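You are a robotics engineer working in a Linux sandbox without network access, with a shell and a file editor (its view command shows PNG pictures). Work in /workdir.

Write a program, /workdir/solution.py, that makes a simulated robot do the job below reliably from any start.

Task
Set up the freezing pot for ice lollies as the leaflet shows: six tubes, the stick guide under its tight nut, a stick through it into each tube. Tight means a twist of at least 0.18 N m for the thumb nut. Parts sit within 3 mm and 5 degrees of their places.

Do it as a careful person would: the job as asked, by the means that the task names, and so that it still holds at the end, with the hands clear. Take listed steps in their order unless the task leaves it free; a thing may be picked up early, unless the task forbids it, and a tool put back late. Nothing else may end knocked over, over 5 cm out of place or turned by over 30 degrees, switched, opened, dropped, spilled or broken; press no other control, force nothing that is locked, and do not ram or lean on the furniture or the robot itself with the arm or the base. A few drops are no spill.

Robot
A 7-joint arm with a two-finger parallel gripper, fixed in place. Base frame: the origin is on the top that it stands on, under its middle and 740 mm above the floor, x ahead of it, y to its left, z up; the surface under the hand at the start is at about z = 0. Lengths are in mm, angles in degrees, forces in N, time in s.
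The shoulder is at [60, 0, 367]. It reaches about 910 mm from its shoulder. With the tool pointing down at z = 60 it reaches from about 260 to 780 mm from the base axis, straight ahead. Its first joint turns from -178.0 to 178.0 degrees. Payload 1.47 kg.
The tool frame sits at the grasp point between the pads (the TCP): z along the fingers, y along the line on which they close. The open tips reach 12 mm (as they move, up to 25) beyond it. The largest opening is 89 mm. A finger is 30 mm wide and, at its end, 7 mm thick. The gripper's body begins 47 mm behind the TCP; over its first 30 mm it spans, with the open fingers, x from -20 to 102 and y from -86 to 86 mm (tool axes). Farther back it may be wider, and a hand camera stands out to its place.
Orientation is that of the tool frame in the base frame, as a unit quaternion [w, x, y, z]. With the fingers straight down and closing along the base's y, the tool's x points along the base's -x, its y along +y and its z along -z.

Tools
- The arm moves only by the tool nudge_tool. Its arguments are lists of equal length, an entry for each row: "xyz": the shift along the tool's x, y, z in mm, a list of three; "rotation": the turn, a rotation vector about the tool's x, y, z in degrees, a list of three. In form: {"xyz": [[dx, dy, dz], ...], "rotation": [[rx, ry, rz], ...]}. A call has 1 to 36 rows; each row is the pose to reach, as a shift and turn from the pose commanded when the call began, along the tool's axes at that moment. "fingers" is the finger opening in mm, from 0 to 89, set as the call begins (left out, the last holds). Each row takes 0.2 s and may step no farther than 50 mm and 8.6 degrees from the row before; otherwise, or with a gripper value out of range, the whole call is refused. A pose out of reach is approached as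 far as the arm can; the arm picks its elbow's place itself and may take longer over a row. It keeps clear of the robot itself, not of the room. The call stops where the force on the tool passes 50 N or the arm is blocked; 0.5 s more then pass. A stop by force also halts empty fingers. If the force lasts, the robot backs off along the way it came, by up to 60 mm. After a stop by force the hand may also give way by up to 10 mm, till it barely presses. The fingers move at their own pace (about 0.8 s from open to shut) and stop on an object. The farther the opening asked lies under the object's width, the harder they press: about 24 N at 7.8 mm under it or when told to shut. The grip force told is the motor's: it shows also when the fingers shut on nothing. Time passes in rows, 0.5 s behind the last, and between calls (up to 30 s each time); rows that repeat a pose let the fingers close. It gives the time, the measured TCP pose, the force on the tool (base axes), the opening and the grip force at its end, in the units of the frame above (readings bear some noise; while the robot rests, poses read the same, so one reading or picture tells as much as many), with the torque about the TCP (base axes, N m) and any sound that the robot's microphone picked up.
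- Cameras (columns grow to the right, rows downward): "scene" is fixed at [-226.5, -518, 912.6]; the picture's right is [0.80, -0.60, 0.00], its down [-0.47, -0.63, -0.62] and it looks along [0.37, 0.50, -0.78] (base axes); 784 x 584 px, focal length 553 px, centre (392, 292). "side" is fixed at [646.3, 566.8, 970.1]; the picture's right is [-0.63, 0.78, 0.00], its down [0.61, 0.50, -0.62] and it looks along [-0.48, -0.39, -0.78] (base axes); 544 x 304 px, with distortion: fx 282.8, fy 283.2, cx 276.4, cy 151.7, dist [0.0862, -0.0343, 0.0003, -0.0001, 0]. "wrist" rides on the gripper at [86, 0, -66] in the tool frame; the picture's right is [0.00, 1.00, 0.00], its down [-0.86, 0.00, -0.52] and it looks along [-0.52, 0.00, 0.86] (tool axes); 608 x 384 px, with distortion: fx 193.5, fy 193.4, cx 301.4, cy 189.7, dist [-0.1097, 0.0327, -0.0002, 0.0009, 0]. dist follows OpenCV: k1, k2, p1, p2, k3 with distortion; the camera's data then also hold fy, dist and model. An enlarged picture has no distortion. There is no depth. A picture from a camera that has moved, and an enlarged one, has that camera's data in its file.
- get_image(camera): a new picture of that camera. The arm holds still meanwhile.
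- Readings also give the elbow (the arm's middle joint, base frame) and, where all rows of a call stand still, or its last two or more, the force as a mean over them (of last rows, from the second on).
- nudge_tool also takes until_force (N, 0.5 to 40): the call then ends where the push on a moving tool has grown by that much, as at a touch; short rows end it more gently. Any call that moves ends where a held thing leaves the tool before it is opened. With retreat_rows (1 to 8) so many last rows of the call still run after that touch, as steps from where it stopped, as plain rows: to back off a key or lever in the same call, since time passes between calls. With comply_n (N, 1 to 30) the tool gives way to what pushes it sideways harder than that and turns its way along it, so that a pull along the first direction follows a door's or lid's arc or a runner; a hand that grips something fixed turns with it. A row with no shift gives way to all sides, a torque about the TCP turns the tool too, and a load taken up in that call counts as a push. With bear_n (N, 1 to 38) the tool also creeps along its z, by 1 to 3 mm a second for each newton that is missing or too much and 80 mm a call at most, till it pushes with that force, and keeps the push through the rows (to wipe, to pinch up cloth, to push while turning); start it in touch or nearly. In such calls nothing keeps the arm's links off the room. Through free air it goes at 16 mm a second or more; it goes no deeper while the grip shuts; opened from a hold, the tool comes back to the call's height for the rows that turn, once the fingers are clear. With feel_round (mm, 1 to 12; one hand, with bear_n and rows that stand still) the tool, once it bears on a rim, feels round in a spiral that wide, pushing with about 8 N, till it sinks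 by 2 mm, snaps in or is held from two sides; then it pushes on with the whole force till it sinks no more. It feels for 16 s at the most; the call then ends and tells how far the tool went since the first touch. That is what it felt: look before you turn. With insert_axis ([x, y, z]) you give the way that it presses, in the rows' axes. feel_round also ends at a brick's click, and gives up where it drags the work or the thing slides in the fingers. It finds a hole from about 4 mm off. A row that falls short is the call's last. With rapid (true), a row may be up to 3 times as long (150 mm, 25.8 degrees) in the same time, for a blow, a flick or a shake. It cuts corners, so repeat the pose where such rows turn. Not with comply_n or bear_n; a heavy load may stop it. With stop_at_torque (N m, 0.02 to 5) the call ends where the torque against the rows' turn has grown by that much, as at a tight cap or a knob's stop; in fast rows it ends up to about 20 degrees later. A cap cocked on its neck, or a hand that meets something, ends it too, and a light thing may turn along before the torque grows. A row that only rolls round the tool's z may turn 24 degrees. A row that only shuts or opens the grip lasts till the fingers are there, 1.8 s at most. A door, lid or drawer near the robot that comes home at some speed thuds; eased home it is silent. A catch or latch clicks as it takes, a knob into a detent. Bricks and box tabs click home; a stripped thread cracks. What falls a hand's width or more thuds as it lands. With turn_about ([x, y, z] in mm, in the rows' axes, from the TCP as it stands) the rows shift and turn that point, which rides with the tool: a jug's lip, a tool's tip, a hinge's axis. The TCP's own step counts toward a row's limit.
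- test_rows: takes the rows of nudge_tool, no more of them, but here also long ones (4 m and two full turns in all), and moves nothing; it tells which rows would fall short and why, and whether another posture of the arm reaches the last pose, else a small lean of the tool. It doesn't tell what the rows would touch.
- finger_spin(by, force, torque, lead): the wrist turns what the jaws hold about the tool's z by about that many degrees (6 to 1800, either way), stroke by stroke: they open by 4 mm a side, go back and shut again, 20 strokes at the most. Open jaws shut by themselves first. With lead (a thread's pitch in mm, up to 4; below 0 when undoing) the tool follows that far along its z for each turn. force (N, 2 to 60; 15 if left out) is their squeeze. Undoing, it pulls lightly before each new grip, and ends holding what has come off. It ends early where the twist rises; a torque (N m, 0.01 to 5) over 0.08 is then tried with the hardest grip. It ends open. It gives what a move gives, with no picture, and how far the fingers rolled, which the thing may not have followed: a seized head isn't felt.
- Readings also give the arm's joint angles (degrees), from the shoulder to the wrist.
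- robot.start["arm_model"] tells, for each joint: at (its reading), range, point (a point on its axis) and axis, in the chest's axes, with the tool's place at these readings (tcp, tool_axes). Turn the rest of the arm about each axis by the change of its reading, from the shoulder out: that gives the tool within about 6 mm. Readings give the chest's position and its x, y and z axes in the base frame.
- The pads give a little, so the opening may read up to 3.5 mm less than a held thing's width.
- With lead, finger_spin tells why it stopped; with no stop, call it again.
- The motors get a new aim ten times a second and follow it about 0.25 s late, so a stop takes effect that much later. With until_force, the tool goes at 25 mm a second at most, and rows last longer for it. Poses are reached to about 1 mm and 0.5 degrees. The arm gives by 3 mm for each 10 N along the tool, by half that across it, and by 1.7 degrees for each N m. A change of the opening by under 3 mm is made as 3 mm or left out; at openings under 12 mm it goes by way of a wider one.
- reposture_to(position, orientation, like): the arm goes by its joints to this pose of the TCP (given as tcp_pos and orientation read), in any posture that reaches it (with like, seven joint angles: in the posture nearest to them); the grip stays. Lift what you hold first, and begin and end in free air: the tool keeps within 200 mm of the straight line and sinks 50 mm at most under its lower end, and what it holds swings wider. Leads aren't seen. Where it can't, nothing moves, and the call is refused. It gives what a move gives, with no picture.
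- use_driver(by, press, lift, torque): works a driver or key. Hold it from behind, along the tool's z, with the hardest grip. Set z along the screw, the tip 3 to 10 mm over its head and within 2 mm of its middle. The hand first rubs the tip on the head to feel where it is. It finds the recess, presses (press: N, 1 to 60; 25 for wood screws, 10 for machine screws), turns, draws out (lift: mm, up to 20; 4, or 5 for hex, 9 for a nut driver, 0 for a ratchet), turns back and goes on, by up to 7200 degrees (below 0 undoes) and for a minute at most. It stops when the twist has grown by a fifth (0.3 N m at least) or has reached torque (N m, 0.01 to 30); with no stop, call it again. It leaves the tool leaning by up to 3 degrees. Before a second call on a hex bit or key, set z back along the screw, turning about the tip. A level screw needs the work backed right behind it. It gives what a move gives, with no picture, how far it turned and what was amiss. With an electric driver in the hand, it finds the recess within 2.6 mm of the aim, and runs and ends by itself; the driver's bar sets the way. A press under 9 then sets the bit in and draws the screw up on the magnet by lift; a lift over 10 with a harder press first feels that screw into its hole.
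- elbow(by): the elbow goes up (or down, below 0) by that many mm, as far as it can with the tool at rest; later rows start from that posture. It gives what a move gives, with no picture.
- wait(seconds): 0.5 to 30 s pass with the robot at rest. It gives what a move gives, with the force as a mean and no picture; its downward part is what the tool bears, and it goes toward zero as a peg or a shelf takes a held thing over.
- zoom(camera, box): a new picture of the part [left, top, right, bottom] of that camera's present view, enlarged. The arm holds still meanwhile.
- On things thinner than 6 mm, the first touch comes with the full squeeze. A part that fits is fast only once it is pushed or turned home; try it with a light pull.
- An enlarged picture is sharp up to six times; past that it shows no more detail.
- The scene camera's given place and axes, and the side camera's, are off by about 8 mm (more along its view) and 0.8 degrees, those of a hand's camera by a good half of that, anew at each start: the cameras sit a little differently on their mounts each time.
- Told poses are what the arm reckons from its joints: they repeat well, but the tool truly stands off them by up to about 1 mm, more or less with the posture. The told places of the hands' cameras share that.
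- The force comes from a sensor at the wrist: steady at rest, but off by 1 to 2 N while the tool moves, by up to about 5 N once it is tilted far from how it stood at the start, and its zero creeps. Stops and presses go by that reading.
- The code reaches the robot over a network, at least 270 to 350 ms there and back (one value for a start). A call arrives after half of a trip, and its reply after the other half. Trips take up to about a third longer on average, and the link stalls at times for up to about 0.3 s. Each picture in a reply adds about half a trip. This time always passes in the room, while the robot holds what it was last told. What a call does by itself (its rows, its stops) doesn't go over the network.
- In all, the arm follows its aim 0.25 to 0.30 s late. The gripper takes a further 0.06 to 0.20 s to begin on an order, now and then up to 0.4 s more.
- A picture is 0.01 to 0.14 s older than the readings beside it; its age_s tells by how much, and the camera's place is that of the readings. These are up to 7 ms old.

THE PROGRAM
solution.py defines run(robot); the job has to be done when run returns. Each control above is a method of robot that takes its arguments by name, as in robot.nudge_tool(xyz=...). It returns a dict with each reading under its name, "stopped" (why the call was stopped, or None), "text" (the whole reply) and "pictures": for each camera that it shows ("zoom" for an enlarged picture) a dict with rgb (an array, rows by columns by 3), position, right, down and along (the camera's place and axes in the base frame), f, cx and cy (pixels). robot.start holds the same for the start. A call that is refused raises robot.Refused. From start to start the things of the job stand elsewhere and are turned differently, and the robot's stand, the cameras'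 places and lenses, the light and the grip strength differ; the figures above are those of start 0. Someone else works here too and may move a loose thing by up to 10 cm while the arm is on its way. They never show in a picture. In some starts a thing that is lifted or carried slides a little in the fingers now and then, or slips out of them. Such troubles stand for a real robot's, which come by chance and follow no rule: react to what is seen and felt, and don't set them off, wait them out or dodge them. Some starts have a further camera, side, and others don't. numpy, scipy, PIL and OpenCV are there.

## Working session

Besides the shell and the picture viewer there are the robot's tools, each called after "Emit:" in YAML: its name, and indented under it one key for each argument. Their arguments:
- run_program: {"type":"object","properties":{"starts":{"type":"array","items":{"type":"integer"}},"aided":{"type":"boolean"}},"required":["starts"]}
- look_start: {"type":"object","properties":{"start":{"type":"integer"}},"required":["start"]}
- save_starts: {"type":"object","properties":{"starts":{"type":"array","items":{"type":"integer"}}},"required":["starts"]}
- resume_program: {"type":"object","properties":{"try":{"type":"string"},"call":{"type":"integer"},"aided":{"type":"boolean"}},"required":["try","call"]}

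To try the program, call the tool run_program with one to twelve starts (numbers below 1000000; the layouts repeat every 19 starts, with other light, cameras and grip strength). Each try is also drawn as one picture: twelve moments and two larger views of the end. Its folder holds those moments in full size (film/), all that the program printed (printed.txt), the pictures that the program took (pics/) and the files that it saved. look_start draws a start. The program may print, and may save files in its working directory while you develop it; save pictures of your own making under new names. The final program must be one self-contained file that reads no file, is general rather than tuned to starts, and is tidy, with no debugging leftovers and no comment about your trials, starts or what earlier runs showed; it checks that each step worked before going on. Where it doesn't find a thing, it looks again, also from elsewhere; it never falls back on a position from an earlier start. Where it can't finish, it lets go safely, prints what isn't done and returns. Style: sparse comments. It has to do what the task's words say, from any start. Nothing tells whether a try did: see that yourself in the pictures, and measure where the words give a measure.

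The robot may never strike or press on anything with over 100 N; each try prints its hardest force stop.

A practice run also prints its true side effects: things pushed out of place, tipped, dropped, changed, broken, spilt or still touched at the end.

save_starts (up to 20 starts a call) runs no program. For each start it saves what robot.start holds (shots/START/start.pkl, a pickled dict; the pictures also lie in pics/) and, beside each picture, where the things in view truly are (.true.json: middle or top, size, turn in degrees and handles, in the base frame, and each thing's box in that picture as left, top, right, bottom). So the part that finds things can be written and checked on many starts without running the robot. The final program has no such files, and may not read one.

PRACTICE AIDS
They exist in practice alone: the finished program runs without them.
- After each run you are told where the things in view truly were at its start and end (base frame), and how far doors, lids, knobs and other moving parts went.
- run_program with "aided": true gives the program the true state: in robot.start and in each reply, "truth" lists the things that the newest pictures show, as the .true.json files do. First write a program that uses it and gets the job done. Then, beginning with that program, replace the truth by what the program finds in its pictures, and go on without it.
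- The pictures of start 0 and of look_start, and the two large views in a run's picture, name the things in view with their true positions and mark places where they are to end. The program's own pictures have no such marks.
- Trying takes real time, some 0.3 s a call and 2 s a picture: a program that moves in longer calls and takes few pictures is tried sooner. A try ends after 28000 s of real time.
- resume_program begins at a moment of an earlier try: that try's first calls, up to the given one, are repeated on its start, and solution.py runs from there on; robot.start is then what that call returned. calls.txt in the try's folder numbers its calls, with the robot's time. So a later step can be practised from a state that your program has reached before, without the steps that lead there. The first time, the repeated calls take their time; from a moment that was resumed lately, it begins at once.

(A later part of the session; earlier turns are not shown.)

```bash
cd /workdir && cat src/f_steps.py
```

```text
class Job(Worker):
    """Handles the parts, step by step."""

    def plan(self, thing, options=grasps):
        """The best grasp of the first group that has a possible one, or None."""
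        boxes = self.boxes(without=thing)

        def rate(grasp):
            q = grasp.pose
            score = merit(q, GRIPS[grasp.grip][0], boxes)
            failures = sum(np.linalg.norm(q[:2] - old[:2]) < 20 and abs(wrap(q[3] - old[3])) < 35 for old in self.tried)
            return None if score is None else score - abs(wrap(q[3] - self.arm.at[3])) / 90 - 6 * failures

        return next((grasp for group in options(thing) for grasp in ranked(group, rate)), None)

    def hover(self, thing, options):
        """Goes over a thing and measures it until the best grasp lies right below; gives that grasp."""
        arm, grasp = self.arm, self.plan(thing, options)
        for _ in range(3):
            if not grasp:
                break
            if arm.width > GRIPS[grasp.grip][0] + 3:
                arm.grip(GRIPS[grasp.grip][0])
            self.travel(moved(grasp.pose, HOVER * UP))
            self.tried.append(grasp.pose)
            self.look_at(thing)
            self.tried.pop()
            if thing not in self.things:
                return None
            grasp = self.plan(thing, options)
            if grasp:
                change = moved(grasp.pose, HOVER * UP) - arm.at
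                if np.linalg.norm(change[:3]) < 20 and abs(wrap(change[3:])).max() < 12:
                    return grasp
        raise Trouble(f'the hand cannot get at the {thing.kind}')

    def pick(self, thing, options=grasps):
        arm, grasp = self.arm, self.hover(thing, options)
        if not grasp:
            return None
        wide, width, depth = GRIPS[grasp.grip]
        self.tried.append(grasp.pose)
        arm.move(moved(grasp.pose, HOVER * UP), fingers=wide)
        above = moved(grasp.pose, (depth + 22) * UP)
        arm.move(above, 20)
        arm.feel(arm.corrected(above) - above + grasp.pose, 6, 5)
        if arm.at[2] > grasp.pose[2] + 3:
            raise Trouble(f'the fingers met something on the way to the {thing.kind}')
        arm.grip(0)
        if abs(arm.width - width) > 2.5:
            arm.grip(wide)
            raise Trouble(f'the fingers missed the {thing.kind}')
        self.tried.pop()
        self.things.remove(thing)
        self.hold = grasp.hold
        self.in_block -= thing.kind == 'stick'
        arm.move(moved(arm.aim, HOVER * UP), 15)
        return grasp

    def let_go(self, rise=HOVER):
        arm = self.arm
        arm.grip(min(89, arm.width + 13))
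        self.hold = None
        arm.move(moved(arm.aim, rise * UP), 20)

    def best_yaw(self, hold, xy, z, yaws, fold=FOLD):
        """The tool's yaw that leaves most room for setting a part down at this place, or None."""
        boxes = self.boxes()

        def rate(yaw):
            score = merit(hold.tool_pose(xy, z, yaw), min(89, hold.width + 13), boxes, fold=fold)
            return None if score is None else score - abs(wrap(yaw - self.arm.at[3])) / 180

        return next(iter(ranked(yaws, rate)), None)

    def place_of(self, hole):
        return self.pot.xy if hole is None else self.holes()[hole]

    def way_in(self, hold):
        """A free hole (None for the post) and the tool's yaw for fitting a part held this way, or None."""
        taken = dict(tube=self.tubes, stick=self.sticks).get(hold.kind)
        yaws = polar(self.pot.xy)[0] + np.arange(-160, 161, 20)
        if hold.kind == 'guide':
            yaws = self.pot.yaw - hold.turn + np.arange(6) * 60
        for hole in [None] if taken is None else sorted(set(range(6)) - taken, key=lambda k: polar(self.holes()[k])[1]):
            yaw = self.best_yaw(hold, self.place_of(hole), SEAT[hold.kind], yaws, TIGHT_FOLD if hole is None else FOLD)
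            if yaw is not None:
                return hole, yaw
        return None

    def fitting_grasps(self, thing):
        """The groups of grasps from which a part can be fitted."""
        for group in grasps(thing):
            hold = group[0].hold
            if group[0].grip != 'eye' and not (thing.kind == 'nut' and hold.tilt) and self.way_in(hold):
                yield group

    def free_spots(self, radius):
        """Clear places on the table that the hand reaches well, the roomiest first."""
        boxes = self.boxes()
        places = [AXIS + r * unit(azimuth) for r in range(300, 560, 30) for azimuth in range(-100, 101, 4)]

        def rate(xy):
            free = min(clearance(np.array([[*xy, 0, radius]]), boxes), cv2.pointPolygonTest(self.table, tuple(xy), True) - radius)
            return None if free < 20 else min(free, 110) - np.linalg.norm(xy - self.arm.at[:2]) / 30

        return ranked(places, rate)

    def put_down(self, suits=lambda thing: True):
        """Sets what is held on a clear place, a lying part in line with the arm; gives it as a thing."""
        hold, arm = self.hold, self.arm
        for xy in self.free_spots(CLOSE_LOOKS[hold.kind][1]):
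            azimuth = polar(xy)[0]
            yaw = self.best_yaw(hold, xy, 0, [azimuth] if hold.kind.startswith('fallen') else azimuth + np.arange(-120, 121, 30))
            if yaw is not None and suits(Thing(hold.kind, xy, yaw + hold.turn)):
                break
        else:
            raise Trouble(f'there is no room to put the {hold.kind} down')
        self.travel(hold.tool_pose(xy, HOVER, yaw))
        arm.move(hold.tool_pose(xy, 20, yaw), 20)
        arm.feel(hold.tool_pose(xy, -4, yaw), 3, 2)
        self.things.append(Thing(hold.kind, xy, yaw + hold.turn))
        self.let_go()
        return self.things[-1]

    def lay_stick_down(self):
        """Leans a held stick over as far as the hand can and lets it go with its foot on the table."""
        hold, arm, boxes = self.hold, self.arm, self.boxes()
        for xy, tilt in product(self.free_spots(70)[:30], (65, 50) if hold.tilt < 30 else (0,)):
            azimuth = polar(xy)[0]
            leaning = Hold('stick', hold.foot, tilt)
            foot = xy + 60 * unit(azimuth) * np.sign(tilt - hold.tilt)
            if merit(leaning.tool_pose(foot, 3, azimuth), 20, boxes) is not None:
                self.travel(leaning.tool_pose(foot, HOVER + 60, azimuth))
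                arm.move(leaning.tool_pose(foot, 30, azimuth), 20)
                arm.feel(leaning.tool_pose(foot, 0, azimuth), 2, 2)
                return self.let_go()
        raise Trouble('there is no room to lay the stick down')

    def open_end(self, tube):
        """The heading of a lying tube's open end, which is the darker one when looked into."""
        light = {}
        for heading in tube.yaw, tube.yaw + 180:
            end = np.r_[tube.point(38 * np.cos(np.radians(heading - tube.yaw)), 0), 13]
            for turn in 0, 45, -45, 90, -90:
                q = pose(end[:2] + 120 * unit(heading) - 86 * unit(heading + turn), 130, heading + turn)
                joints = posture(q)
                if joints is not None and min(room(joints, self.arm.width, self.boxes())) > 15:
                    self.travel(q)
                    view = self.zoom_on(tube.xy, 55, 0, 26)
                    disc = end + grid((0, 0), 5, 1) @ np.array([[*unit(heading + 90), 0], UP])
                    light[heading] = min(np.mean(view.sample(view.colour, disc + np.r_[shift * unit(heading), 0])[..., 2])
                                         for shift in range(-6, 7, 2))
                    break
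        log('ends', light)
        if len(light) < 2 or not np.ptp(list(light.values())) > .4:
            raise Trouble('the open end of a lying tube cannot be made out')
        return min(light, key=light.get)

    def raise_up(self, thing):
        """Takes a lying tube or stick so that it hangs upright from the fingers."""
        def can_be_raised(laid):
            boxes = self.boxes()
            return all(any(merit(grasp.pose, GRIPS[laid.kind][0], boxes) is not None
                           for grasp, in raising_grasps(Thing(laid.kind, laid.xy, laid.yaw + turn))) for turn in (0, 180))

        self.pick(thing)
        thing = self.put_down(can_be_raised)
        self.look_at(thing)
        thing.yaw = self.open_end(thing) if thing.kind == 'fallen tube' else polar(thing.xy)[0] + 180
        self.pick(thing, raising_grasps)

    def take(self, kind):
        """Gets a part into the fingers in a way that lets it be fitted, by way of the table if need be."""
        def first(kind, options):
            nearest = sorted(self.all_of(kind), key=lambda thing: np.linalg.norm(thing.xy - self.pot.xy))
            return next((thing for thing in nearest if self.plan(thing, options)), None)

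        if not next(self.fitting_grasps(Thing(kind, self.pot.xy)), None):
            raise Trouble(f'the hand cannot bring a {kind} to its place')
        for _ in range(8):
            if kind == 'stick' and (thing := first('fallen stick', grasps)):
                self.raise_up(thing)
            elif thing := first(kind, self.fitting_grasps):
                self.pick(thing, self.fitting_grasps)
            elif kind != 'stick' and (thing := first(kind, grasps)):
                self.pick(thing)
                self.put_down()
            elif thing := first('fallen ' + kind, grasps):
                self.raise_up(thing)
                self.put_down()
            if self.hold:
                return
            if not thing:
                break
        raise Trouble(f'no {kind} was found that the hand can get at')

    def insert(self, kind, entry):
        """Takes a part and lowers it past the entry height to its seat in the pot; gives the hole."""
        self.take(kind)
        arm, hold, seat = self.arm, self.hold, SEAT[kind]

        def choose():
            way = self.way_in(hold)
            if not way:
                raise Trouble(f'the {kind} cannot be brought to its place')
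            return way

        def gap():
            return (arm.at[:3] + frame(arm.at) @ hold.foot)[2] - seat

        for _ in range(3):
            hole, yaw = choose()
            for _ in range(2):
                self.look_at_pot(yaw)
                hole, yaw = choose()
                if abs(wrap(yaw - arm.at[3])) < 15:
                    break
            xy = self.place_of(hole)
            self.travel(hold.tool_pose(xy, max(150, entry + 25), yaw))
            log(self.zoom_on(xy, 30, entry - 15, entry + 60).wide)
            above = hold.tool_pose(xy, entry + 20, yaw)
            arm.move(above, 20)
            goal = hold.tool_pose(xy, seat - 5, yaw) + arm.corrected(above) - above
            touched = arm.feel(goal, 3.5, 1.5 if entry - seat < 30 else 4)
            log('insert', kind, hole, xy, round(gap(), 1), touched)
            if gap() > min(10, (entry - seat) / 3):
                arm.search()
                log('searched', round(gap(), 1))
            if touched and gap() < min(20, (entry - seat) / 2):
                self.let_go(70)
                return hole
            arm.move(moved(arm.aim, (150 - seat - gap()) * UP), 20)
        raise Trouble(f'the {kind} does not go into its place')

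    def fit_tube(self):
        hole = self.insert('tube', SEAT['tube'] + HEIGHT['tube'])
        self.look_at_pot(self.arm.at[3])
        if hole not in self.tubes:
            raise Trouble('a tube is not in its hole')

    def fit_guide(self):
        self.insert('guide', STUD_TOP)
        self.look_at_pot(self.arm.at[3])
        if not self.guide_on:
            raise Trouble('the guide is not on the post')

    def fit_nut(self):
        self.insert('nut', STUD_TOP)
        self.nut_on, self.tight = True, False
        self.look_at_pot(self.arm.at[3])
        if not self.nut_on:
            raise Trouble('the nut is not on the stud')

    def fit_stick(self):
        hole = self.insert('stick', STUD_TOP)
        self.look_at_pot(self.arm.at[3])
        if hole not in self.sticks:
            raise Trouble('a stick is not in its tube')

    def turn(self, angle, step, **options):
        """Turns the hand clockwise, going down with the thread; tells whether the torque stopped it."""
        arm, count = self.arm, int(abs(angle) / step) + 1
        change = np.array([0, 0, -PITCH * max(angle, 0) / 360, -angle, 0, 0])
        stopped = arm.rows([arm.aim + change * (i + 1) / count for i in range(count)], **options)
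        if stopped and 'torque' not in stopped:
            raise Trouble(stopped)
        return bool(stopped)

    def turning_range(self):
        """The yaw at which a stroke on the nut begins, and how far it may go."""
        boxes, azimuth = self.boxes(), polar(self.pot.xy)[0]
        for stroke, middle in product((160, 100, 40), (0, 20, -20, 40, -40, 60, -60, 90, -90, 120, -120)):
            yaws = azimuth + middle + np.arange(stroke / 2, -stroke / 2 - 21, -20)
            if all(merit(pose(self.pot.xy, NUT_GRIP_Z, yaw), 46, boxes, 50, TIGHT_FOLD) is not None for yaw in yaws):
                return yaws[0], stroke
        raise Trouble('there is no room to turn the nut')

    def wring(self, zero):
        """Turns on in small steps until the twist is enough; gives the most that it came to."""
        twists = [0]
        while len(twists) < 16 and max(twists) < TIGHT:
            self.turn(1.4, 1.5)
            twists.append(self.arm.reply['wrist_torque'][2] - zero)
        return max(twists)

    def nut_is_down(self):
        """Feels the height of the nut with the shut fingers."""
        arm, level = self.arm, STUD_TOP + fingertips(0)
        arm.grip(0)
        arm.move(pose(self.pot.xy, level + 14, arm.aim[3]), 20)
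        arm.feel(pose(self.pot.xy, level - 4, arm.aim[3]), 3, 2)
        height = arm.at[2] - level
        log('nut height', height)
        arm.move(moved(arm.aim, 50 * UP), 20)
        return height < 2.5

    def tighten_nut(self):
        arm = self.arm
        first, stroke = self.turning_range()
        self.travel(pose(self.pot.xy, NUT_GRIP_Z + 50, first))
        arm.grip(46)
        if arm.feel(pose(self.pot.xy, NUT_GRIP_Z, first), 6, 5):
            raise Trouble('the fingers met something on the way to the nut')
        twists = []
        for _ in range(3400 // stroke):
            zero = arm.reply['wrist_torque'][2]
            arm.grip(0)
            if abs(arm.width - GRIPS['nut'][1]) > 2.5:
                raise Trouble('the fingers missed the nut')
            twists.append(self.wring(zero) if self.turn(stroke, 8, stop_at_torque=.12) else 0)
            arm.grip(46)
            # A weak grip may slide round before the full twist is reached.
            tight = twists[-1] >= TIGHT or sum(twist > TIGHT_ENOUGH for twist in twists) > 2
            if tight:
                break
            arm.move(pose(self.pot.xy, NUT_GRIP_Z, arm.aim[3]))
            self.turn(-((first - arm.aim[3]) % 360), 20)
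        log('tight', twists)
        arm.move(moved(arm.aim, 40 * UP), 20)
        self.tight = tight and self.nut_is_down()
        self.look_at_pot(arm.at[3])
        if not self.tight:
            raise Trouble('the nut does not tighten')

    def left_to_do(self):
        steps = [(6 - len(self.tubes), self.fit_tube, 'put a tube into the pot'),
                 (not self.guide_on, self.fit_guide, 'put the stick guide on'),
                 (not self.nut_on, self.fit_nut, 'put the nut on'),
                 (not self.tight, self.tighten_nut, 'tighten the nut'),
                 (6 - len(self.sticks), self.fit_stick, 'put a stick in')]
        return [(step, words) for count, step, words in steps for _ in range(count)]

    def back_off(self):
        """Gets the hand empty and clear of the work."""
        arm = self.arm
        if 'left the tool' in (arm.reply['stopped'] or '') or arm.width < 3:
            self.hold = None
        if not self.hold:
            arm.grip(min(89, arm.width + 13))
        arm.rows(arm.line(moved(arm.aim, np.clip(260 - arm.aim[2], 0, 120) * UP), 20))
        if self.hold:
            self.lay_stick_down() if self.hold.kind == 'stick' else self.put_down()

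    def work(self):
        """Does the steps in order; after a trouble it backs off and looks the table over again."""
        fewest, troubles = len(self.left_to_do()), 0
        while troubles < 6:
            try:
                self.back_off()
                self.survey()
                while self.left_to_do():
                    self.left_to_do()[0][0]()
                    if len(self.left_to_do()) < fewest:
                        fewest, troubles = len(self.left_to_do()), 0
                return
            except (Trouble, self.robot.Refused) as trouble:
                print('Trouble:', trouble)
                troubles += 1

    def leave(self):
        for _ in range(3):
            try:
                return self.back_off()
            except (Trouble, self.robot.Refused) as trouble:
                print('Trouble:', trouble)
        self.arm.feel(moved(self.arm.aim, -self.arm.aim[2] * UP), 3)
        self.arm.grip(89)
        self.arm.rows(self.arm.line(moved(self.arm.aim, HOVER * UP), 20))


def run(robot):
    job = Job(robot)
    job.work()
    job.leave()
    undone = Counter(words for _, words in job.left_to_do())
    print('Not done: ' + ', '.join(f'{words} ({count}x)' for words, count in undone.items()) if undone else 'Done.')
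```

```bash
cd /workdir && cat src/b_view.py src/c_fit.py src/z_debug.py
```

```text
class Camera:
    """What has been learnt about the wrist camera: mounting error, table colour, fingers in view."""

    def __init__(self):
        self.mount = np.zeros(6)
        self.table = np.zeros(3, np.float32)
        self.fingers = None


class View:
    def __init__(self, picture, camera, wide=False):
        self.camera, self.wide = camera, wide
        self.rgb = picture['rgb'].astype(np.float32)
        u, _, vt = np.linalg.svd(np.array([picture['right'], picture['down'], picture['along']]).T)
        self.told = np.array(picture['position'], float), u @ vt
        self.focal = np.array([picture['f'], picture.get('fy', picture['f'])])
        self.centre = np.array([picture['cx'], picture['cy']]) - .5
        self.dist = picture.get('dist')
        log = np.log(cv2.GaussianBlur(self.rgb, (0, 0), .7) + 8)
        self.colour = np.stack([log[..., 0] - log[..., 1], log[..., 1] - log[..., 2], log[..., 1]], -1)

    def place(self):
        position, axes = self.told
        mount = self.camera.mount
        return position + axes @ mount[:3], axes @ Rotation.from_rotvec(mount[3:], degrees=True).as_matrix()

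    def project(self, points):
        position, axes = self.place()
        d = (np.asarray(points, float) - position) @ axes
        u = d[..., :2] / np.maximum(d[..., 2:], 1e-3)
        if self.dist is not None:
            k1, k2, p1, p2, k3 = self.dist
            x, y = u[..., 0], u[..., 1]
            r2 = np.minimum(x * x + y * y, 4.5)
            gain = 1 + r2 * (k1 + r2 * (k2 + r2 * k3))
            u = np.stack([x * gain + 2 * p1 * x * y + p2 * (r2 + 2 * x * x),
                          y * gain + 2 * p2 * x * y + p1 * (r2 + 2 * y * y)], -1)
        return u * self.focal + self.centre

    def sample(self, image, points):
        u = np.clip(self.project(points), -10, 5000).astype(np.float32)
        return cv2.remap(image, u[..., 0], u[..., 1], cv2.INTER_LINEAR, borderValue=(np.nan,) * 4)

    def feature(self, name):
        """How much each pixel has the named look, from 0 to 1, judged against the table's colour."""
        red, yellow, light = np.moveaxis(self.colour - self.camera.table, -1, 0)
        looks = dict(
            table=lambda: ramp(abs(red), .09, .05) * ramp(yellow, -.11, -.06) * ramp(yellow, .25, .15) * ramp(light, -1.1, -.8),
            grey=lambda: ramp(yellow, -.06, -.12) * ramp(red, -.3, -.2) * ramp(light, -1.2, -.8),
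            red=lambda: ramp(red, .25, .5) * ramp(yellow, .7, .5) * ramp(light, -2.6, -2.2),
            wood=lambda: ramp(red, .07, .12) * ramp(red, .45, .3) * ramp(yellow, -.02, .06) * ramp(yellow, .8, .55) * ramp(light, -1.3, -1),
            cane=lambda: ramp(yellow, -.08, 0) * ramp(red, .5, .35) * ramp(light, -1.4, -1),
            brass=lambda: np.maximum(ramp(yellow, .3, .7), ramp(light, .05, .12) * ramp(red, .03, .06)) * ramp(red, .6, .45),
            blue=lambda: ramp(yellow, -.3, -.5) * ramp(red, -.1, -.3),
            dark=lambda: ramp(light + red, -.45, -1.2))
        image = looks[name]().astype(np.float32)
        if self.wide and self.camera.fingers is not None:
            image[self.camera.fingers] = np.nan
        return image


def grid(centre, half, step):
    a, b = (c + np.arange(-h, h + step / 2, step) for c, h in zip(centre, np.broadcast_to(half, 2)))
    return np.stack(np.meshgrid(a, b, indexing='ij'), -1)


def at_height(xy, z):
    return np.concatenate([xy, np.broadcast_to(np.asarray(z, float)[..., None], xy.shape[:-1] + (1,))], -1)


def hidden(boxes, eye, cells, z):
    """Which cells of the level plane z lie behind solids, as seen from the eye."""
    mask, around = np.zeros(cells.shape[:2], np.uint8), unit(np.arange(16) * 22.5 + 11.25)
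    step = cells[1, 0, 0] - cells[0, 0, 0]
    for x, y, yaw, half_x, half_y, radius, top in boxes:
        if top > z:
            foot = [x, y] + (around * radius + np.sign(around) * [half_x, half_y]) @ unit([yaw, yaw + 90])
            cast = eye[:2] + (foot - eye[:2]) * (eye[2] - z) / max(eye[2] - top, 20)
            corners = (np.vstack([foot, cast]) - cells[0, 0])[:, ::-1] / step
            cv2.fillConvexPoly(mask, cv2.convexHull(corners.round().astype(np.int32)), 1)
    return mask > 0


def overhead(views, name, cells, z, boxes=()):
    """The mean of a feature over the views, in the level plane z, and where that plane was seen."""
    maps = np.array([np.where(hidden(boxes, view.place()[0], cells, z), np.nan,
                              view.sample(view.feature(name), at_height(cells, z))) for view in views])
    count = np.isfinite(maps).sum(0)
    mean = np.nansum(maps, 0) / np.maximum(count, min(len(views), 1.6))
    return mean.astype(np.float32), (count > 0).astype(np.float32)


def table_outline(views):
    cells = grid(*WORKSPACE, 8)
    labels = ndimage.label(ndimage.binary_opening(overhead(views, 'table', cells, 0)[0] > .7, iterations=3))[0]
    return cv2.convexHull(cells[labels == np.bincount(labels[labels > 0]).argmax()].astype(np.float32))


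def band(inner, outer):
    return lambda x, y: (np.hypot(x, y) >= inner) & (np.hypot(x, y) <= outer)


def spots(centres, radius):
    return lambda x, y: np.min([np.hypot(x - a, y - b) for a, b in centres], 0) <= radius


def slab(half_x, half_y, y0=0):
    return lambda x, y: (abs(x) <= half_x) & (abs(y - y0) <= half_y)


def border(half_x, half_y, width):
    return lambda x, y: slab(half_x + width, half_y + width)(x, y) & ~slab(half_x, half_y)(x, y)


def on_board(name, along, z, radius):
    return name, z, spots([(a, z * LEAFLET_LEAN - 98) for a in along], radius)


SIXFOLD = unit(np.arange(6) * 60)
BETWEEN = unit(np.arange(6) * 60 + 30)

POT_FACE = [('grey', 58, band(76, 86)), ('-grey', 58, band(95, 104))]
GUIDE_FACE = [('red', 12, spots(np.r_[30 * SIXFOLD, 42 * SIXFOLD], 5)), ('-red', 12, spots(48 * BETWEEN, 10))]

# For each kind: its radius, the turn after which it looks the same, the search step, the least score, and
# the regions that mark it as (feature, height, shape). A leading minus asks for the feature's absence.
TEMPLATES = {
    'pot': (105, 60, 4, .25, POT_FACE + [('grey', 58, spots(62 * BETWEEN, 8)), ('dark', 58, spots(RING * SIXFOLD, 11))]),
    'filled pot': (105, 60, 4, .25, POT_FACE + [('dark', 84, spots(RING * SIXFOLD, 9))]),
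    'covered pot': (105, 60, 4, .25, POT_FACE + [(name, z + SEAT['guide'], shape) for name, z, shape in GUIDE_FACE]),
    'leaflet': (220, 360, 10, .001, [
        on_board('red', [51], 190, 24), on_board('red', [-27], 79, 24), on_board('red', [126], 58, 24),
        on_board('-red', [-150, -40, 140], 225, 24), on_board('-red', [-90, 50], 68, 20), on_board('blue', [8], 38, 22),
        ('table', 0, slab(205, 10, -120))]),
    'tube block': (120, 180, 6, .5, [('wood', 32, border(76, 47, 7)), ('wood', 32, slab(80, 6)), ('-wood', 32, border(90, 61, 10))]),
    'stick block': (95, 180, 6, .45, [('wood', 38, slab(38, 63)), ('-wood', 38, border(45, 70, 10))]),
    'guide': (70, 60, 4, .3, GUIDE_FACE + [('red', 12, band(13, 19))]),
    'nut': (30, 0, 3, .3, [('brass', 14, band(6, 14)), ('-brass', 14, band(21, 29)), ('-wood', 14, band(24, 30))]),
    'tube': (22, 0, 3, .65, [('dark', 76, band(0, 8)), ('-dark', 76, band(14, 20))]),
    'fallen tube': (60, 180, 4, .4, [('-table', 20, slab(33, 5)), ('grey', 22, slab(33, 4)), ('table', 8, border(44, 19, 9))]),
    'fallen stick': (75, 180, 2, .3, [('-table', 4, slab(55, 1.5)), ('table', 2, border(64, 8, 5))]),
}


def match(kind, views, centre, half, step=None, boxes=()):
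    """Where in an area the kind's template fits: (score, place, turn), the best first."""
    radius, period, usual_step, least, regions = TEMPLATES[kind]
    step = step or usual_step
    pad = int(radius / step) + 1
    cells = grid(centre, np.asarray(half) + pad * step, step)
    offsets = grid((0, 0), pad * step, step)
    planes = {(name.lstrip('-'), z) for name, z, _ in regions}
    maps = {(name, z): overhead(views, name, cells, z, boxes) for name, z in planes}
    best, turn = np.zeros((2,) + cells.shape[:2])
    count = max(1, int(np.radians(period) * radius / (2.5 * step)))
    for yaw in np.arange(count) * period / count:
        score = 1
        for name, z, shape in regions:
            value, seen = maps[name.lstrip('-'), z]
            kernel = shape(*local(offsets, 0, yaw)).astype(np.float32)
            kernel /= kernel.sum()
            value = seen - value if name[0] == '-' else value
            score = score * cv2.filter2D(value, -1, kernel).clip(0) / cv2.filter2D(seen, -1, kernel).clip(.6)
        turn[score > best] = yaw
        best = np.maximum(best, score)
    cells, best, turn = (a[pad:-pad, pad:-pad] for a in (cells, best, turn))
    found = []
    while best.max() > least:
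        i = np.unravel_index(best.argmax(), best.shape)
        found.append((best[i], cells[i], turn[i]))
        best[np.linalg.norm(cells - cells[i], axis=-1) < radius] = 0
    return found


def learn_colours(camera, views):
    cells = grid((400, 0), (220, 450), 10)
    colours = np.vstack([view.sample(view.colour, at_height(cells, 0)).reshape(-1, 3) for view in views])
    colours = colours[np.isfinite(colours).all(1)]
    colours = colours[colours[:, 2] > np.percentile(colours[:, 2], 80) - .5]
    table = np.median(colours, 0)
    for _ in range(4):
        table = np.median(colours[np.abs(colours - table)[:, :2].max(1) < .05], 0)
    camera.table = table
    fingers = np.percentile([view.colour[..., 2] for view in views], 80, axis=0) < table[2] - .9
    fingers[:int(views[0].centre[1])] = False
    fingers[int(views[0].centre[1] + .75 * views[0].focal[1]):] = True
    camera.fingers = ndimage.binary_dilation(fingers, iterations=5)


# An outline is a list of (points, normals, channel): the channel rises along the normals.
REDNESS, YELLOWNESS, BRIGHTNESS, ANY_CHANGE = range(4)


def circle(centre, radius, count=24):
    normals = at_height(unit((np.arange(count) + .5) * 360 / count), 0)
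    return centre + radius * normals, normals


def opening(centre, radius):
    return (*circle(np.asarray(centre, float), radius, 36), BRIGHTNESS)


def silhouette(points, normals, height, eye, channel):
    """Edge of an upright prism against its background: the foot on the near side, else the top."""
    near = ((eye - points) * normals).sum(1) > 0
    return points + np.outer(~near, height * UP), -normals, channel


def tube_outline(eye):
    return [opening(76 * UP, 12)]


def hole_outline(eye):
    return [opening(POT_TOP * UP, HOLE_RADIUS)]


def nut_outline(eye):
    points, normals = circle(0, 16.1, 60)
    near = ((eye - points) * normals).sum(1) > np.linalg.norm(eye) / 4
    return [(points + 14 * UP, normals, ANY_CHANGE), (points[near], normals[near], ANY_CHANGE)]


def guide_outline(eye):
    points, normals = [], []
    for along in at_height(SIXFOLD, 0):
        rim, outward = circle(RING * along, 9.5)
        keep = outward @ along > -.5
        points.append(rim[keep])
        normals.append(outward[keep])
        for side in np.cross(along, UP), np.cross(UP, along):
            points.append(np.outer(np.arange(28, 44, 4), along) + 6.5 * side)
            normals.append(np.tile(side, (4, 1)))
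    return [silhouette(np.vstack(points), np.vstack(normals), 12, eye, REDNESS)]


def block_outline(eye):
    points, normals = [], []
    for normal, depth, length in zip(at_height(unit(np.arange(4) * 90), 0), (40, 65) * 2, (65, 40) * 2):
        spread = np.arange(6 - length, length - 5, 4)
        points.append(depth * normal + np.outer(spread, np.cross(UP, normal)))
        normals.append(np.tile(normal, (len(spread), 1)))
    return [silhouette(np.vstack(points), np.vstack(normals), 38, eye, REDNESS)]


def pot_outline(eye, empty=range(6), filled=()):
    points, normals = circle(POT_TOP * UP, POT_RADIUS, 120)
    side_seen = ((eye - points) * normals).sum(1) > 0
    return ([(points, np.where(side_seen[:, None], -normals, normals), YELLOWNESS)]
            + [opening([*RING * SIXFOLD[k], POT_TOP], HOLE_RADIUS) for k in empty]
            + [opening([*RING * SIXFOLD[k], SEAT['tube'] + HEIGHT['tube']], 12) for k in filled])


# For each kind: its outline, radius and height.
CLOSE_LOOKS = {'tube': (tube_outline, 14, 76), 'nut': (nut_outline, 17, 14), 'guide': (guide_outline, 66, 12),
               'stick block': (block_outline, 77, 38), 'fallen tube': (None, 42, 26), 'fallen stick': (None, 62, 6)}


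def share(view, name, points):
    """The mean of a feature at these points, with those out of view left out."""
    values = view.sample(view.feature(name), points[None])
    return float(np.nansum(values) / max(np.isfinite(values).sum(), 1))


def standing(xy, yaw, z=0):
    return np.r_[xy, z], Rotation.from_euler('z', yaw, degrees=True).as_matrix()


def find_edges(view, outline, origin, axes, reach):
    """Looks across a placed outline for its edges; gives them in the picture with a weight each."""
    eye = view.place()[0]
    across = np.arange(-reach, reach + .05, .1)
    own, found, normals, weights = [], [], [], []
    for points, outward, channel in outline((eye - origin) @ axes):
        own.append(points)
        points, outward = origin + points @ axes.T, outward @ axes.T
        profiles = view.sample(view.rgb if channel == BRIGHTNESS else view.colour,
                               points[:, None] + across[:, None] * outward[:, None])
        pixel = np.linalg.norm(points - eye, axis=1) / view.focal[0]
        slopes = ndimage.gaussian_filter1d(np.nan_to_num(profiles), max(1, 8 * pixel.mean()), 1, 1, mode='nearest')
        slopes = np.linalg.norm(slopes, axis=-1) if channel == ANY_CHANGE else slopes[..., int(channel == YELLOWNESS)]
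        best = slopes.argmax(1)
        strength = slopes.max(1) * 10 * pixel / (1.5 if channel == BRIGHTNESS else .008)
        edge = points + across[best, None] * outward
        seen = view.project(edge)
        tangent = view.project(edge + np.cross(outward, axes[:, 2])) - seen
        normal = tangent[:, ::-1] * [1, -1] / np.linalg.norm(tangent, axis=1, keepdims=True).clip(1e-6)
        sharp = (strength > 1) & (best > 0) & (best < len(across) - 1)
        found.append(seen)
        normals.append(normal * pixel[:, None])
        weights.append(np.where(np.isfinite(profiles).all((1, 2)), sharp, np.nan))
    return [np.concatenate(part) for part in (own, found, normals, weights)]


def fit(views, outline, placing, start, stiffness, reaches=(4, 2, 1)):
    """Fits an outline's parameters to edges; also gives the share of the outline that was met."""
    x = start = np.array(start, float)
    for reach in reaches:
        edges = [find_edges(view, outline, *placing(x), reach) for view in views]

        def misfit(x):
            origin, axes = placing(x)
            return np.concatenate([((view.project(origin + own @ axes.T) - seen) * normals).sum(1)[weights > 0]
                                   for view, (own, seen, normals, weights) in zip(views, edges)])

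        x = x + least_squares(lambda d: np.r_[misfit(x + d), (x + d - start) * stiffness], np.zeros(len(x)),
                              loss='cauchy', f_scale=reach / 4, max_nfev=30).x
    weights = np.concatenate([e[3] for e in edges])
    return x, (abs(misfit(x)) < .6).sum() / max(np.isfinite(weights).sum(), .6 * len(weights))


def fit_standing(view, outline, xy, yaw, z=0, reaches=(4, 2, 1)):
    x, met = fit([view], outline, lambda x: standing(x[:2], x[2], z), [*xy, yaw], [0, 0, .02], reaches)
    return x[:2], x[2], met


def fit_lying(view, kind, xy, yaw):
    """Measures a lying part by the strip of its own colour; also gives the share of its length seen."""
    name, z, length = ('grey', 24, 72) if kind == 'fallen tube' else ('wood', 4, 118)
    cells = grid(xy, length, .8)
    coloured = cells[overhead([view], name, cells, z)[0] > .5]
    for _ in range(3):
        along, across = local(coloured, xy, yaw)
        strip = (abs(along) < length / 2 + 14) & (abs(across) < z / 3 + 5)
        if strip.sum() < 100:
            return xy, yaw, 0
        slope, aside = np.polyfit(along[strip], across[strip], 1)
        ends = np.percentile(along[strip], [1, 99])
        xy = xy + ends.mean() * unit(yaw) + (aside + slope * ends.mean()) * unit(yaw + 90)
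        yaw += np.degrees(np.arctan(slope))
    return xy, yaw, 1 - abs(np.ptp(ends) / length - 1)


def fit_mount(camera, views, sightings):
    """Finds the camera's mounting error and the pot's place from views of it; tells whether they agree."""
    def holes(xy, yaw):
        return at_height(xy + RING * unit(yaw + np.arange(6) * 60), POT_TOP)

    def placing(x):
        camera.mount = x[3:]
        return standing(x[:2], x[2])

    def misfit(x):
        placing(x)
        return np.concatenate([(view.project(holes(x[:2], x[2])) - pixels).ravel() * 250 / view.focal[0]
                               for view, pixels in zip(views, seen)] + [x * stiffness])

    xy, yaw = sightings[0]
    seen = [view.project(holes(at, yaw + wrap(turn - yaw, 60))) for view, (at, turn) in zip(views, sightings)]
    stiffness = np.array([0, 0, 0, .1, .1, .1, 1, 1, 1])
    x = least_squares(misfit, np.r_[xy, yaw, camera.mount]).x
    x = fit(views, pot_outline, placing, x, stiffness / 2, (4, 4))[0]
    placing(x)
    places, _, met = zip(*(fit_standing(view, pot_outline, x[:2], x[2]) for view in views))
    log('mount', camera.mount, np.round(met, 2), np.ptp(places, axis=0))
    return x[:2], x[2], bool(min(met) > .7 and np.ptp(places, axis=0).max() < 2.5)


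import pickle as _pickle, builtins as _b, traceback as _tb
_log = open('log.txt', 'a')
def log(*a):
    _b.print(*a, file=_log, flush=True)
def print(*a):
    log('PRINT', *a); _b.print(*a)
np.set_printoptions(suppress=True, precision=2, linewidth=200)
class Spy:
    def __init__(s, robot):
        s.robot, s.start, s.Refused, s.pics, s.n, s.truth, s.last = robot, robot.start, robot.Refused, [], 0, {}, robot.start
        s.seen(robot.start)
    def seen(s, r):
        for t in r.get('truth', []): s.truth.setdefault((t['name'], tuple(t['centre'])), t)
    def __getattr__(s, name):
        def call(**kw):
            s.n += 1
            who = '<'.join(f.name for f in _tb.extract_stack()[-2:-7:-1] if f.name not in ('rows', 'run', '_run', '<module>'))
            r = getattr(s.robot, name)(**kw)
            if name in ('get_image', 'zoom'):
                s.seen(r)
                s.pics.append(dict(tag=who, call=s.n, pic=list(r['pictures'].values())[0], truth=r.get('truth'), tcp=s.last['tcp_pos'], ori=s.last['orientation'], w=s.last['opening']))
                near = [(t['name'][-5:], [int(c) for c in t['centre']], int(t['yaw']), int(t['tilt'])) for t in r.get('truth', []) if np.hypot(*(np.array(t['centre'][:2]) - s.last['tcp_pos'][:2])) < (90 if 'look_at<' in who + '<' else 30) or (t['name'] == 'freezing pot' and 'pot' in who)]
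                log(f'#{s.n} pic{len(s.pics) - 1} {who} {near if name == "zoom" else ""}'.replace(', ', ','))
            elif 'tcp_pos' in r:
                s.last = r
                q = Arm.pose_of(r['tcp_pos'], Rotation.from_quat(np.roll(r['orientation'], -1)).as_matrix())
                extra = [(k, str(r[k])[:90]) for k in r if k not in ('time_s', 'tcp_pos', 'orientation', 'contact_force', 'wrist_torque', 'opening', 'gripper_force', 'joint angles', 'elbow', 'chest position', 'chest axes', 'text', 'stopped', 'pictures', 'truth', 'mean force') and not k.startswith(('joints allow', 'stopped'))]
                log(f"#{s.n} {r['time_s']:.0f}s {who} {q.round(1).tolist()} F{r['contact_force']} T{r['wrist_torque'][2]} w{r['opening']} {np.round(r['joint angles']).astype(int).tolist()} {(r['stopped'] or '')[:60]} {extra or ''}".replace(', ', ','))
            return r
        return call
_run = run
def run(robot):
    spy = Spy(robot)
    try:
        _run(spy)
    except Exception:
        log(_tb.format_exc()); print('CRASH', _tb.format_exc()[-200:])
    finally:
        _pickle.dump(dict(log=spy.pics, truth=list(spy.truth.values())), open('data.pkl', 'wb'))
```

```bash
cd /workdir && cat lg.sh sm.sh mock.py t16.py; ls runs | tail -30
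```

```text
#!/bin/bash
# compact log: lg.sh RUNDIR [pattern]
sed 's/Thing(kind=//; s/xy=array//; s/np.float64//g; s/zoom<zoom_on<//; s/<work//; s/<take//; s/\([0-9]\.[0-9][0-9]\)[0-9]*/\1/g; s/  */ /g' $(ls -d /workdir/runs/*_start$1 | tail -1)/log.txt
#!/bin/bash
# summary of the latest run of each start
for s in "$@"; do d=$(ls -d /workdir/runs/*_start$s | tail -1); echo "== $s ($((s%19))) $(grep '^#.*s ' $d/log.txt | tail -1 | cut -d' ' -f1,2)"
grep -E '^(insert|searched|PRINT|tight|nut height|REFUSED|mount|ends)' $d/log.txt | sed -E 's/^insert (.)[a-z]* [^[]*\[[^]]*\] ([-0-9.]+) True/\1\2/; s/^searched /→/; s/np.float64//g; s/([0-9]\.[0-9][0-9])[0-9]*/\1/g; s/^tight \[(0, )*/tight [/; s/^mount \[[^]]*\]/cal/; s/PRINT Trouble:/!!/; s/  */ /g' | cut -c1-110 | tr '\n' ';'; echo; done
# kinematic dry run of the whole job on true layouts (no pictures)
import lib
from lib import *
lib.log=lambda *a: None
class Fake:
    class Refused(Exception): pass
    def __init__(s,st): s.start=st
from t7 import layout
class MArm(Arm):
    def rows(s,poses,**o):
        for q in poses:
            j=posture(q)
            if j is not None: s.joints=j
        s.at=s.aim=np.array(poses[-1]); s.reply=dict(stopped=None,wrist_torque=[0,0,0])
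        if 'fingers' in o: s.width=o['fingers']
    def swing(s,j): s.joints=j; s.at=s.aim=s.pose_of(*chain(j)[:2])
    def feel(s,q,force=4,step=4): s.rows([moved(q,5*UP*(force==3.5))]); return force==3.5
class MJob(Job):
    def look_at(s,t): pass
    def zoom_on(s,*a): return type('V',(),dict(wide=0))
    def open_end(s,t): return t.yaw
    def look_at_pot(s,yaw=None):
        yaws=[yaw]*(yaw is not None)+[polar(s.pot.xy)[0]+t for t in (0,60,-60,120,-120)]
        q=next(s.pot_views(yaws),None)
        if q is None: raise Trouble('no pot view')
        s.travel(q)
    def hover(s,thing,options):
        g=super().hover(thing,options); s.g=g; return g
    def pick(s,thing,options=grasps):
        grip=s.arm.grip; s.arm.grip=lambda w: grip(w or GRIPS[s.g.grip][1])
        g=super().pick(thing,options); del s.arm.grip
        s.out.append(f"{g.grip[0] if g.grip[0]!='f' else 'F'}{g.pose[4]:.0f}".replace('0','',int(g.pose[4]==0))); return g
    def fit_tube(s): s.tubes.add(s.insert('tube',84))
    def fit_guide(s): s.insert('guide',112); s.guide_on=True
    def fit_nut(s): s.insert('nut',112); s.nut_on=True
    def tighten_nut(s): s.out.append(f'T{s.turning_range()[1]}'); s.tight=True
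    def fit_stick(s): s.sticks.add(s.insert('stick',112))
def make(s,T=None):
    j=MJob(Fake(pickle.load(open(f'shots/{s}/start.pkl','rb')))); j.arm=MArm(j.robot); j.out=[]
    j.arm.swing(posture(pose((410,0),350,0)))
    j.table=np.array([[-100,-800],[850,-800],[850,800],[-100,800]],np.float32)[:,None]
    for th in T or layout(s):
        if th.kind=='pot': j.pot=th
        else: j.things.append(th)
    return j
def dry(j):
    try:
        while j.left_to_do(): j.left_to_do()[0][0]()
    except Trouble as e: j.out.append('!! '+str(e))
    return ' '.join(j.out)
from mock import *
from multiprocessing import Pool
def f(s):
    t=time.time(); j=make(s); return f'{s} r{polar(j.pot.xy)[1]:.0f} {dry(j)} ({time.time()-t:.0f}s)'
if __name__=='__main__':
    print('\n'.join(Pool(2).map(f,range(19))))
013_start41
013_start42
013_start43
013_start44
013_start45
013_start46
013_start47
014_start56
015_start53
015_start57
015_start59
016_start51
016_start72
016_start76
016_start78
017_start72
018_start77
018_start79
018_start80
018_start81
018_start82
018_start83
019_start81
020_start14
021_start100
021_start77
021_start79
021_start80
021_start82
021_start90
```

```bash
cd /workdir && ./lg.sh 90 | grep -n -E "REFUSED|PRINT" | cut -c1-160 | head -50
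```

```text
96:PRINT Trouble: a tube is not in its hole
228:PRINT Trouble: a tube is not in its hole
431:REFUSED [-25.36 -44.83 -0.87 169.28 -0.6 55.35 -49.89]
447:REFUSED [-15.12 -55.35 -1.07 165.22 -0.5 70.23 -0.14]
450:PRINT Trouble: a move did not arrive (out of reach)
489:REFUSED [-25.1 -45.19 -0.67 169.64 -0.73 55.42 -49.57]
508:REFUSED [-13.19 -53.71 -0.73 163.93 -0.27 69.72 2.03]
565:REFUSED [-16.23 -52.62 -1. 162.97 -0.33 69.65 -1.24]
638:PRINT Trouble: no stick was found that the hand can get at
671:REFUSED [-25.3 -49.79 -0.6 175.42 -0.01 47.64 -50.22]
680:PRINT Trouble: no stick was found that the hand can get at
707:REFUSED [-31.37 -46.09 -0.85 162.36 -0.65 57.68 -36.72]
712:PRINT Trouble: a move did not arrive (out of reach)
716:REFUSED [-44.27 -43.61 0. 150.88 3.78 66.96 -32.32]
743:REFUSED [-31.42 -46.09 -0.85 162.31 -0.6 57.73 -36.77]
748:PRINT Trouble: a move did not arrive (out of reach)
752:REFUSED [-44.43 -43.39 0. 150.73 3.75 67.01 -32.58]
779:REFUSED [-31.32 -45.99 -1. 162.26 -0.45 57.83 -36.92]
784:PRINT Trouble: a move did not arrive (out of reach)
788:REFUSED [-44.21 -43.58 0. 150.86 3.76 67. -32.35]
815:REFUSED [-31.52 -45.94 -0.8 162.16 -0.45 57.83 -36.77]
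820:PRINT Trouble: a move did not arrive (out of reach)
823:PRINT Not done: put a stick in (1x)
```

```bash
cd /workdir && ./lg.sh 90 | sed -n '424,466p;700,720p' | cut -c1-330; sed -n 1,3p runs/021_start90/calls.txt; ls runs/021_start90
```

```text
#373 738s move<nut_is_down<tighten_nut [259.7,79.0,151.0,15.3,-0.0,0.0] F[-0.2,0.1,-0.3] T0.0 w0.0 [17,-33,7,179,7,33,2] 
#374 741s feel<nut_is_down<tighten_nut [260.6,79.0,135.8,15.3,-0.0,0.0] F[-0.3,0.1,0.7] T0.01 w0.0 [17,-27,7,180,7,27,2] stopped in row 10: the force on the tool changed by as much 
nut height -1.35
#375 742s move<nut_is_down<tighten_nut [260.3,79.2,185.5,15.3,0.1,-0.0] F[-0.2,0.4,-0.6] T0.0 w0.0 [17,-42,6,177,6,45,2] 
#376 745s swing<travel<look_at_pot<tighten_nut [251.2,23.7,220.4,81.6,0.3,-0.1] F[-0.2,0.4,-0.4] T0.0 w0.0 [8,-58,-1,177,-1,60,-74] 
#377 pic75 look_at_pot<tighten_nut [('g pot',[260,80,56],142,0),(' tube',[253,25,46],99,0)]
covered 'pot', ([260.68, 78.78]), yaw=(22.21)) 0.78 1.0 0.0 [0. 0. 0. 0. 0.01 0. ]
REFUSED [-25.36 -44.83 -0.87 169.28 -0.6 55.35 -49.89]
#379 749s move<swing<travel<hover [262.7,-4.3,225.1,67.4,0.4,-0.0] F[-0.2,0.6,-0.5] T0.01 w0.0 [0,-54,-2,175,-2,59,-68] 
#380 750s move<swing<travel<hover [269.2,-34.8,229.0,53.0,0.1,-0.1] F[-0.2,0.4,-0.4] T0.0 w0.0 [-7,-51,-3,173,-3,58,-60] 
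#381 752s move<swing<travel<hover [272.0,-68.4,233.2,38.6,0.1,0.1] F[-0.2,0.5,-0.4] T0.0 w0.0 [-14,-48,-4,171,-4,57,-54] 
#382 753s move<swing<travel<hover [270.3,-103.0,235.6,24.1,0.2,0.2] F[-0.3,0.7,-0.4] T0.01 w0.0 [-21,-45,-6,169,-4,56,-47] 
#383 755s swing<travel<hover<pick [204.6,-240.7,238.3,-32.9,0.0,0.3] F[-0.6,0.4,-0.6] T0.02 w0.0 [-57,-31,-2,161,-1,50,-25] 
#384 758s swing<travel<hover<pick [50.9,-330.7,227.1,-89.9,0.2,0.1] F[-0.2,0.3,-0.3] T0.0 w0.0 [-89,-18,-3,154,-1,45,-1] 
#385 pic76 look_at<hover<pick [('stick',[47,-328,68],-121,0),('stick',[24,-366,68],-121,0),('stick',[85,-352,68],-121,0),('stick',[62,-389,68],-121,0),('stick',[124,-375,68],-121,0),('block',[74,-370,19],-121,0)]
close 'stick block', ([ 76., -374.]), yaw=(56.84)) -> [ 74.18 -370. ] 58.7 0.92 0.83
#386 760s move<pick<insert [47.8,-327.7,227.0,-89.9,0.2,0.1] F[-0.1,0.3,-0.4] T0.0 w20.0 [-89,-19,-3,154,-1,45,-1] 
#387 763s move<pick<insert [47.8,-327.5,175.8,-89.9,0.2,0.1] F[-0.1,0.4,-0.3] T0.0 w20.0 [-89,-11,-4,157,-1,33,-2] 
#388 766s feel<pick<insert [46.8,-328.6,127.7,-89.8,-0.2,0.1] F[-0.4,0.3,-0.2] T0.0 w20.0 [-88,0,-5,158,0,23,-2] 
#389 767s grip<pick<insert [46.8,-328.5,127.7,-89.8,-0.2,0.1] F[-0.4,0.5,-0.2] T0.0 w6.0 [-88,0,-5,158,0,23,-2] 
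#390 769s move<pick<insert [46.7,-328.2,227.8,-89.8,-0.4,0.1] F[-0.2,0.3,-0.5] T-0.01 w6.0 [-90,-18,-3,153,-1,46,-2] 
#391 771s swing<travel<look_at_pot<insert<fit_stick [46.6,-328.4,270.2,-89.8,-0.2,0.1] F[-0.1,0.4,-0.1] T0.0 w6.0 [-89,-24,-3,150,-2,54,-1] 
#392 772s swing<travel<look_at_pot<insert<fit_stick [217.8,-217.1,287.3,-52.5,-0.1,0.5] F[-0.4,0.1,-0.4] T0.0 w6.0 [-52,-40,-2,158,-1,62,0] 
REFUSED [-15.12 -55.35 -1.07 165.22 -0.5 70.23 -0.14]
#394 774s move<swing<travel<look_at_pot [240.7,-177.9,288.8,-43.3,-0.1,0.3] F[-0.2,0.2,-0.1] T0.0 w6.0 [-54,-44,8,159,6,65,-7] 
#395 776s move<swing<travel<look_at_pot [241.7,-176.9,288.8,-42.8,-0.1,0.3] F[-0.2,0.3,-0.3] T0.0 w6.0 [-53,-44,8,159,7,65,-8] [('out of reach,approached as far as the arm can',"row 1 (row 1: the arm would meet the robot's body; short by 20.0 mm and 4.0 degrees)")]
PRINT Trouble: a move did not arrive (out of reach)
#396 777s back_off [241.7,-176.9,288.8,-42.8,-0.1,0.3] F[-0.3,0.3,-0.3] T0.0 w6.0 [-53,-44,8,159,7,65,-8] 
#397 778s swing<travel<lay_stick_down<back_off [413.2,-91.2,277.1,-12.5,16.6,-0.8] F[-0.2,0.1,-0.5] T-0.01 w6.0 [-19,-28,5,158,4,34,-4] 
#398 780s swing<travel<lay_stick_down<back_off [493.6,128.6,270.2,17.6,33.3,-0.9] F[0.3,0.2,-0.7] T0.0 w6.0 [14,-13,3,156,1,3,-1] 
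#399 782s swing<travel<lay_stick_down<back_off [400.0,377.8,270.3,48.3,49.9,-0.2] F[0.6,0.5,-0.4] T0.03 w6.0 [37,3,12,154,2,-27,-2] 
#400 784s swing<travel<lay_stick_down<back_off [400.2,377.2,236.9,47.8,50.1,0.4] F[0.3,0.3,-0.4] T0.01 w6.0 [46,10,1,154,0,-35,0] 
#401 786s move<lay_stick_down<back_off [400.3,377.3,107.0,47.8,50.3,0.4] F[0.2,0.3,-0.5] T-0.01 w6.0 [46,40,2,146,0,-56,-1] 
#402 790s feel<lay_stick_down<back_off [400.4,378.2,77.6,47.9,50.2,0.3] F[0.1,0.3,0.2] T-0.01 w6.0 [46,47,2,142,0,-60,-1] 
#403 791s grip<let_go<lay_stick_down<back_off [400.1,377.0,77.1,48.3,49.8,-0.3] F[0.4,0.4,-0.6] T0.01 w18.8 [46,47,2,142,0,-59,-2] 
#404 793s move<let_go<lay_stick_down<back_off [399.7,377.2,176.9,48.1,49.8,-0.2] F[0.3,0.4,-0.6] T-0.01 w18.8 [46,24,2,152,1,-46,-2] 
#405 795s grip<overview<survey [399.9,377.4,176.7,48.2,49.9,-0.3] F[0.3,0.5,-0.7] T-0.01 w88.4 [46,24,2,152,1,-46,-2] 
#406 797s swing<travel<overview<survey [398.3,378.3,349.9,48.4,50.0,-0.2] F[0.1,0.6,-0.6] T-0.04 w88.4 [44,-12,0,152,-18,-10,15] 
#407 799s swing<travel<overview<survey [205.1,446.6,350.2,72.2,42.0,-0.3] F[0.1,0.5,-0.2] T-0.01 w88.4 [73,-21,-1,154,-2,5,2] 
#408 pic77 picture<overview<survey 
#409 802s swing<travel<overview<survey [374.1,349.5,350.3,48.0,42.0,0.0] F[0.2,0.4,-0.5] T-0.01 w88.4 [49,-21,-1,154,-2,5,2] 
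#410 803s swing<travel<overview<survey [489.2,191.1,350.2,24.1,41.9,0.3] F[0.3,0.4,-0.4] T-0.04 w88.4 [24,-21,0,154,2,5,-2] 
#411 pic78 picture<overview<survey 
#614 pic122 picture<overview<survey 
#615 1176s swing<travel<overview<survey [410.3,-0.6,349.9,-0.3,11.8,0.3] F[0.2,0.5,-0.2] T-0.03 w88.8 [0,-34,0,147,0,55,0] 
#616 1177s swing<travel<overview<survey [379.2,-142.8,349.6,-24.2,12.0,0.3] F[0.3,0.4,-0.2] T-0.03 w88.8 [-24,-34,0,147,0,55,0] 
#617 pic123 picture<overview<survey 
#618 1179s swing<travel<overview<survey [293.7,-260.2,349.5,-48.2,12.2,0.5] F[0.1,0.5,-0.2] T-0.03 w88.8 [-47,-34,-1,148,-1,54,0] 
#619 1181s swing<travel<overview<survey [167.7,-332.7,349.9,-72.1,12.1,-0.0] F[0.0,0.6,0.1] T-0.02 w88.8 [-70,-34,-2,148,-1,55,1] 
#620 pic124 picture<overview<survey 
REFUSED [-31.37 -46.09 -0.85 162.36 -0.65 57.68 -36.72]
#622 1189s move<swing<travel<look_at_pot [214.5,-290.4,334.8,-52.1,10.6,-2.0] F[0.0,0.6,-0.2] T-0.02 w88.8 [-62,-37,0,151,0,55,-9] 
#623 1191s move<swing<travel<look_at_pot [249.3,-243.0,319.9,-33.4,8.9,-3.0] F[0.2,0.5,-0.1] T-0.03 w88.8 [-53,-41,1,155,1,56,-19] 
#624 1193s move<swing<travel<look_at_pot [274.3,-192.4,303.8,-14.1,6.7,-3.7] F[0.1,0.6,0.0] T-0.02 w88.8 [-50,-44,8,159,7,57,-33] 
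#625 1194s move<swing<travel<look_at_pot [274.3,-190.7,304.0,-13.3,6.8,-3.6] F[0.2,0.4,0.1] T-0.02 w88.8 [-50,-44,8,159,7,57,-34] [('out of reach,approached as far as the arm can',"row 1 (row 1: the arm would meet the robot's body; short by 16.0 mm and 6.0 degrees)")]
PRINT Trouble: a move did not arrive (out of reach)
#626 1195s grip<back_off [274.3,-190.7,304.0,-13.3,6.8,-3.6] F[0.2,0.5,0.1] T-0.02 w88.8 [-50,-44,8,159,7,57,-34] 
#627 1196s back_off [274.3,-190.7,304.0,-13.3,6.8,-3.6] F[0.1,0.5,0.1] T-0.02 w88.8 [-50,-44,8,159,7,57,-34] 
#628 1197s grip<overview<survey [274.3,-190.7,304.0,-13.3,6.8,-3.6] F[0.1,0.5,0.0] T-0.02 w88.8 [-50,-44,8,159,7,57,-34] 
REFUSED [-44.27 -43.61 0. 150.88 3.78 66.96 -32.32]
#630 1199s move<swing<travel<overview [275.3,-190.5,314.7,-13.3,6.7,-2.6] F[0.2,0.8,0.0] T-0.03 w88.8 [-50,-44,7,157,7,60,-34] 
#631 1200s move<swing<travel<overview [276.3,-190.7,326.7,-13.1,6.8,-1.6] F[0.3,0.3,-0.4] T-0.02 w88.8 [-50,-44,6,155,7,62,-35] 
#632 1201s move<swing<travel<overview [275.5,-190.4,338.0,-13.1,6.9,-0.9] F[0.0,0.7,-0.2] T-0.03 w88.8 [-50,-44,5,153,7,65,-35] 
#633 1202s move<swing<travel<overview [274.0,-191.3,349.0,-13.2,6.7,0.2] F[0.2,0.5,-0.1] T-0.02 w88.8 [-50,-44,4,151,7,67,-36] 
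1 1.0 s nudge_tool
2 2.0 s nudge_tool
3 3.1 s nudge_tool
calls.txt
data.pkl
film
film.png
log.txt
pics
printed.txt
solution.py
```

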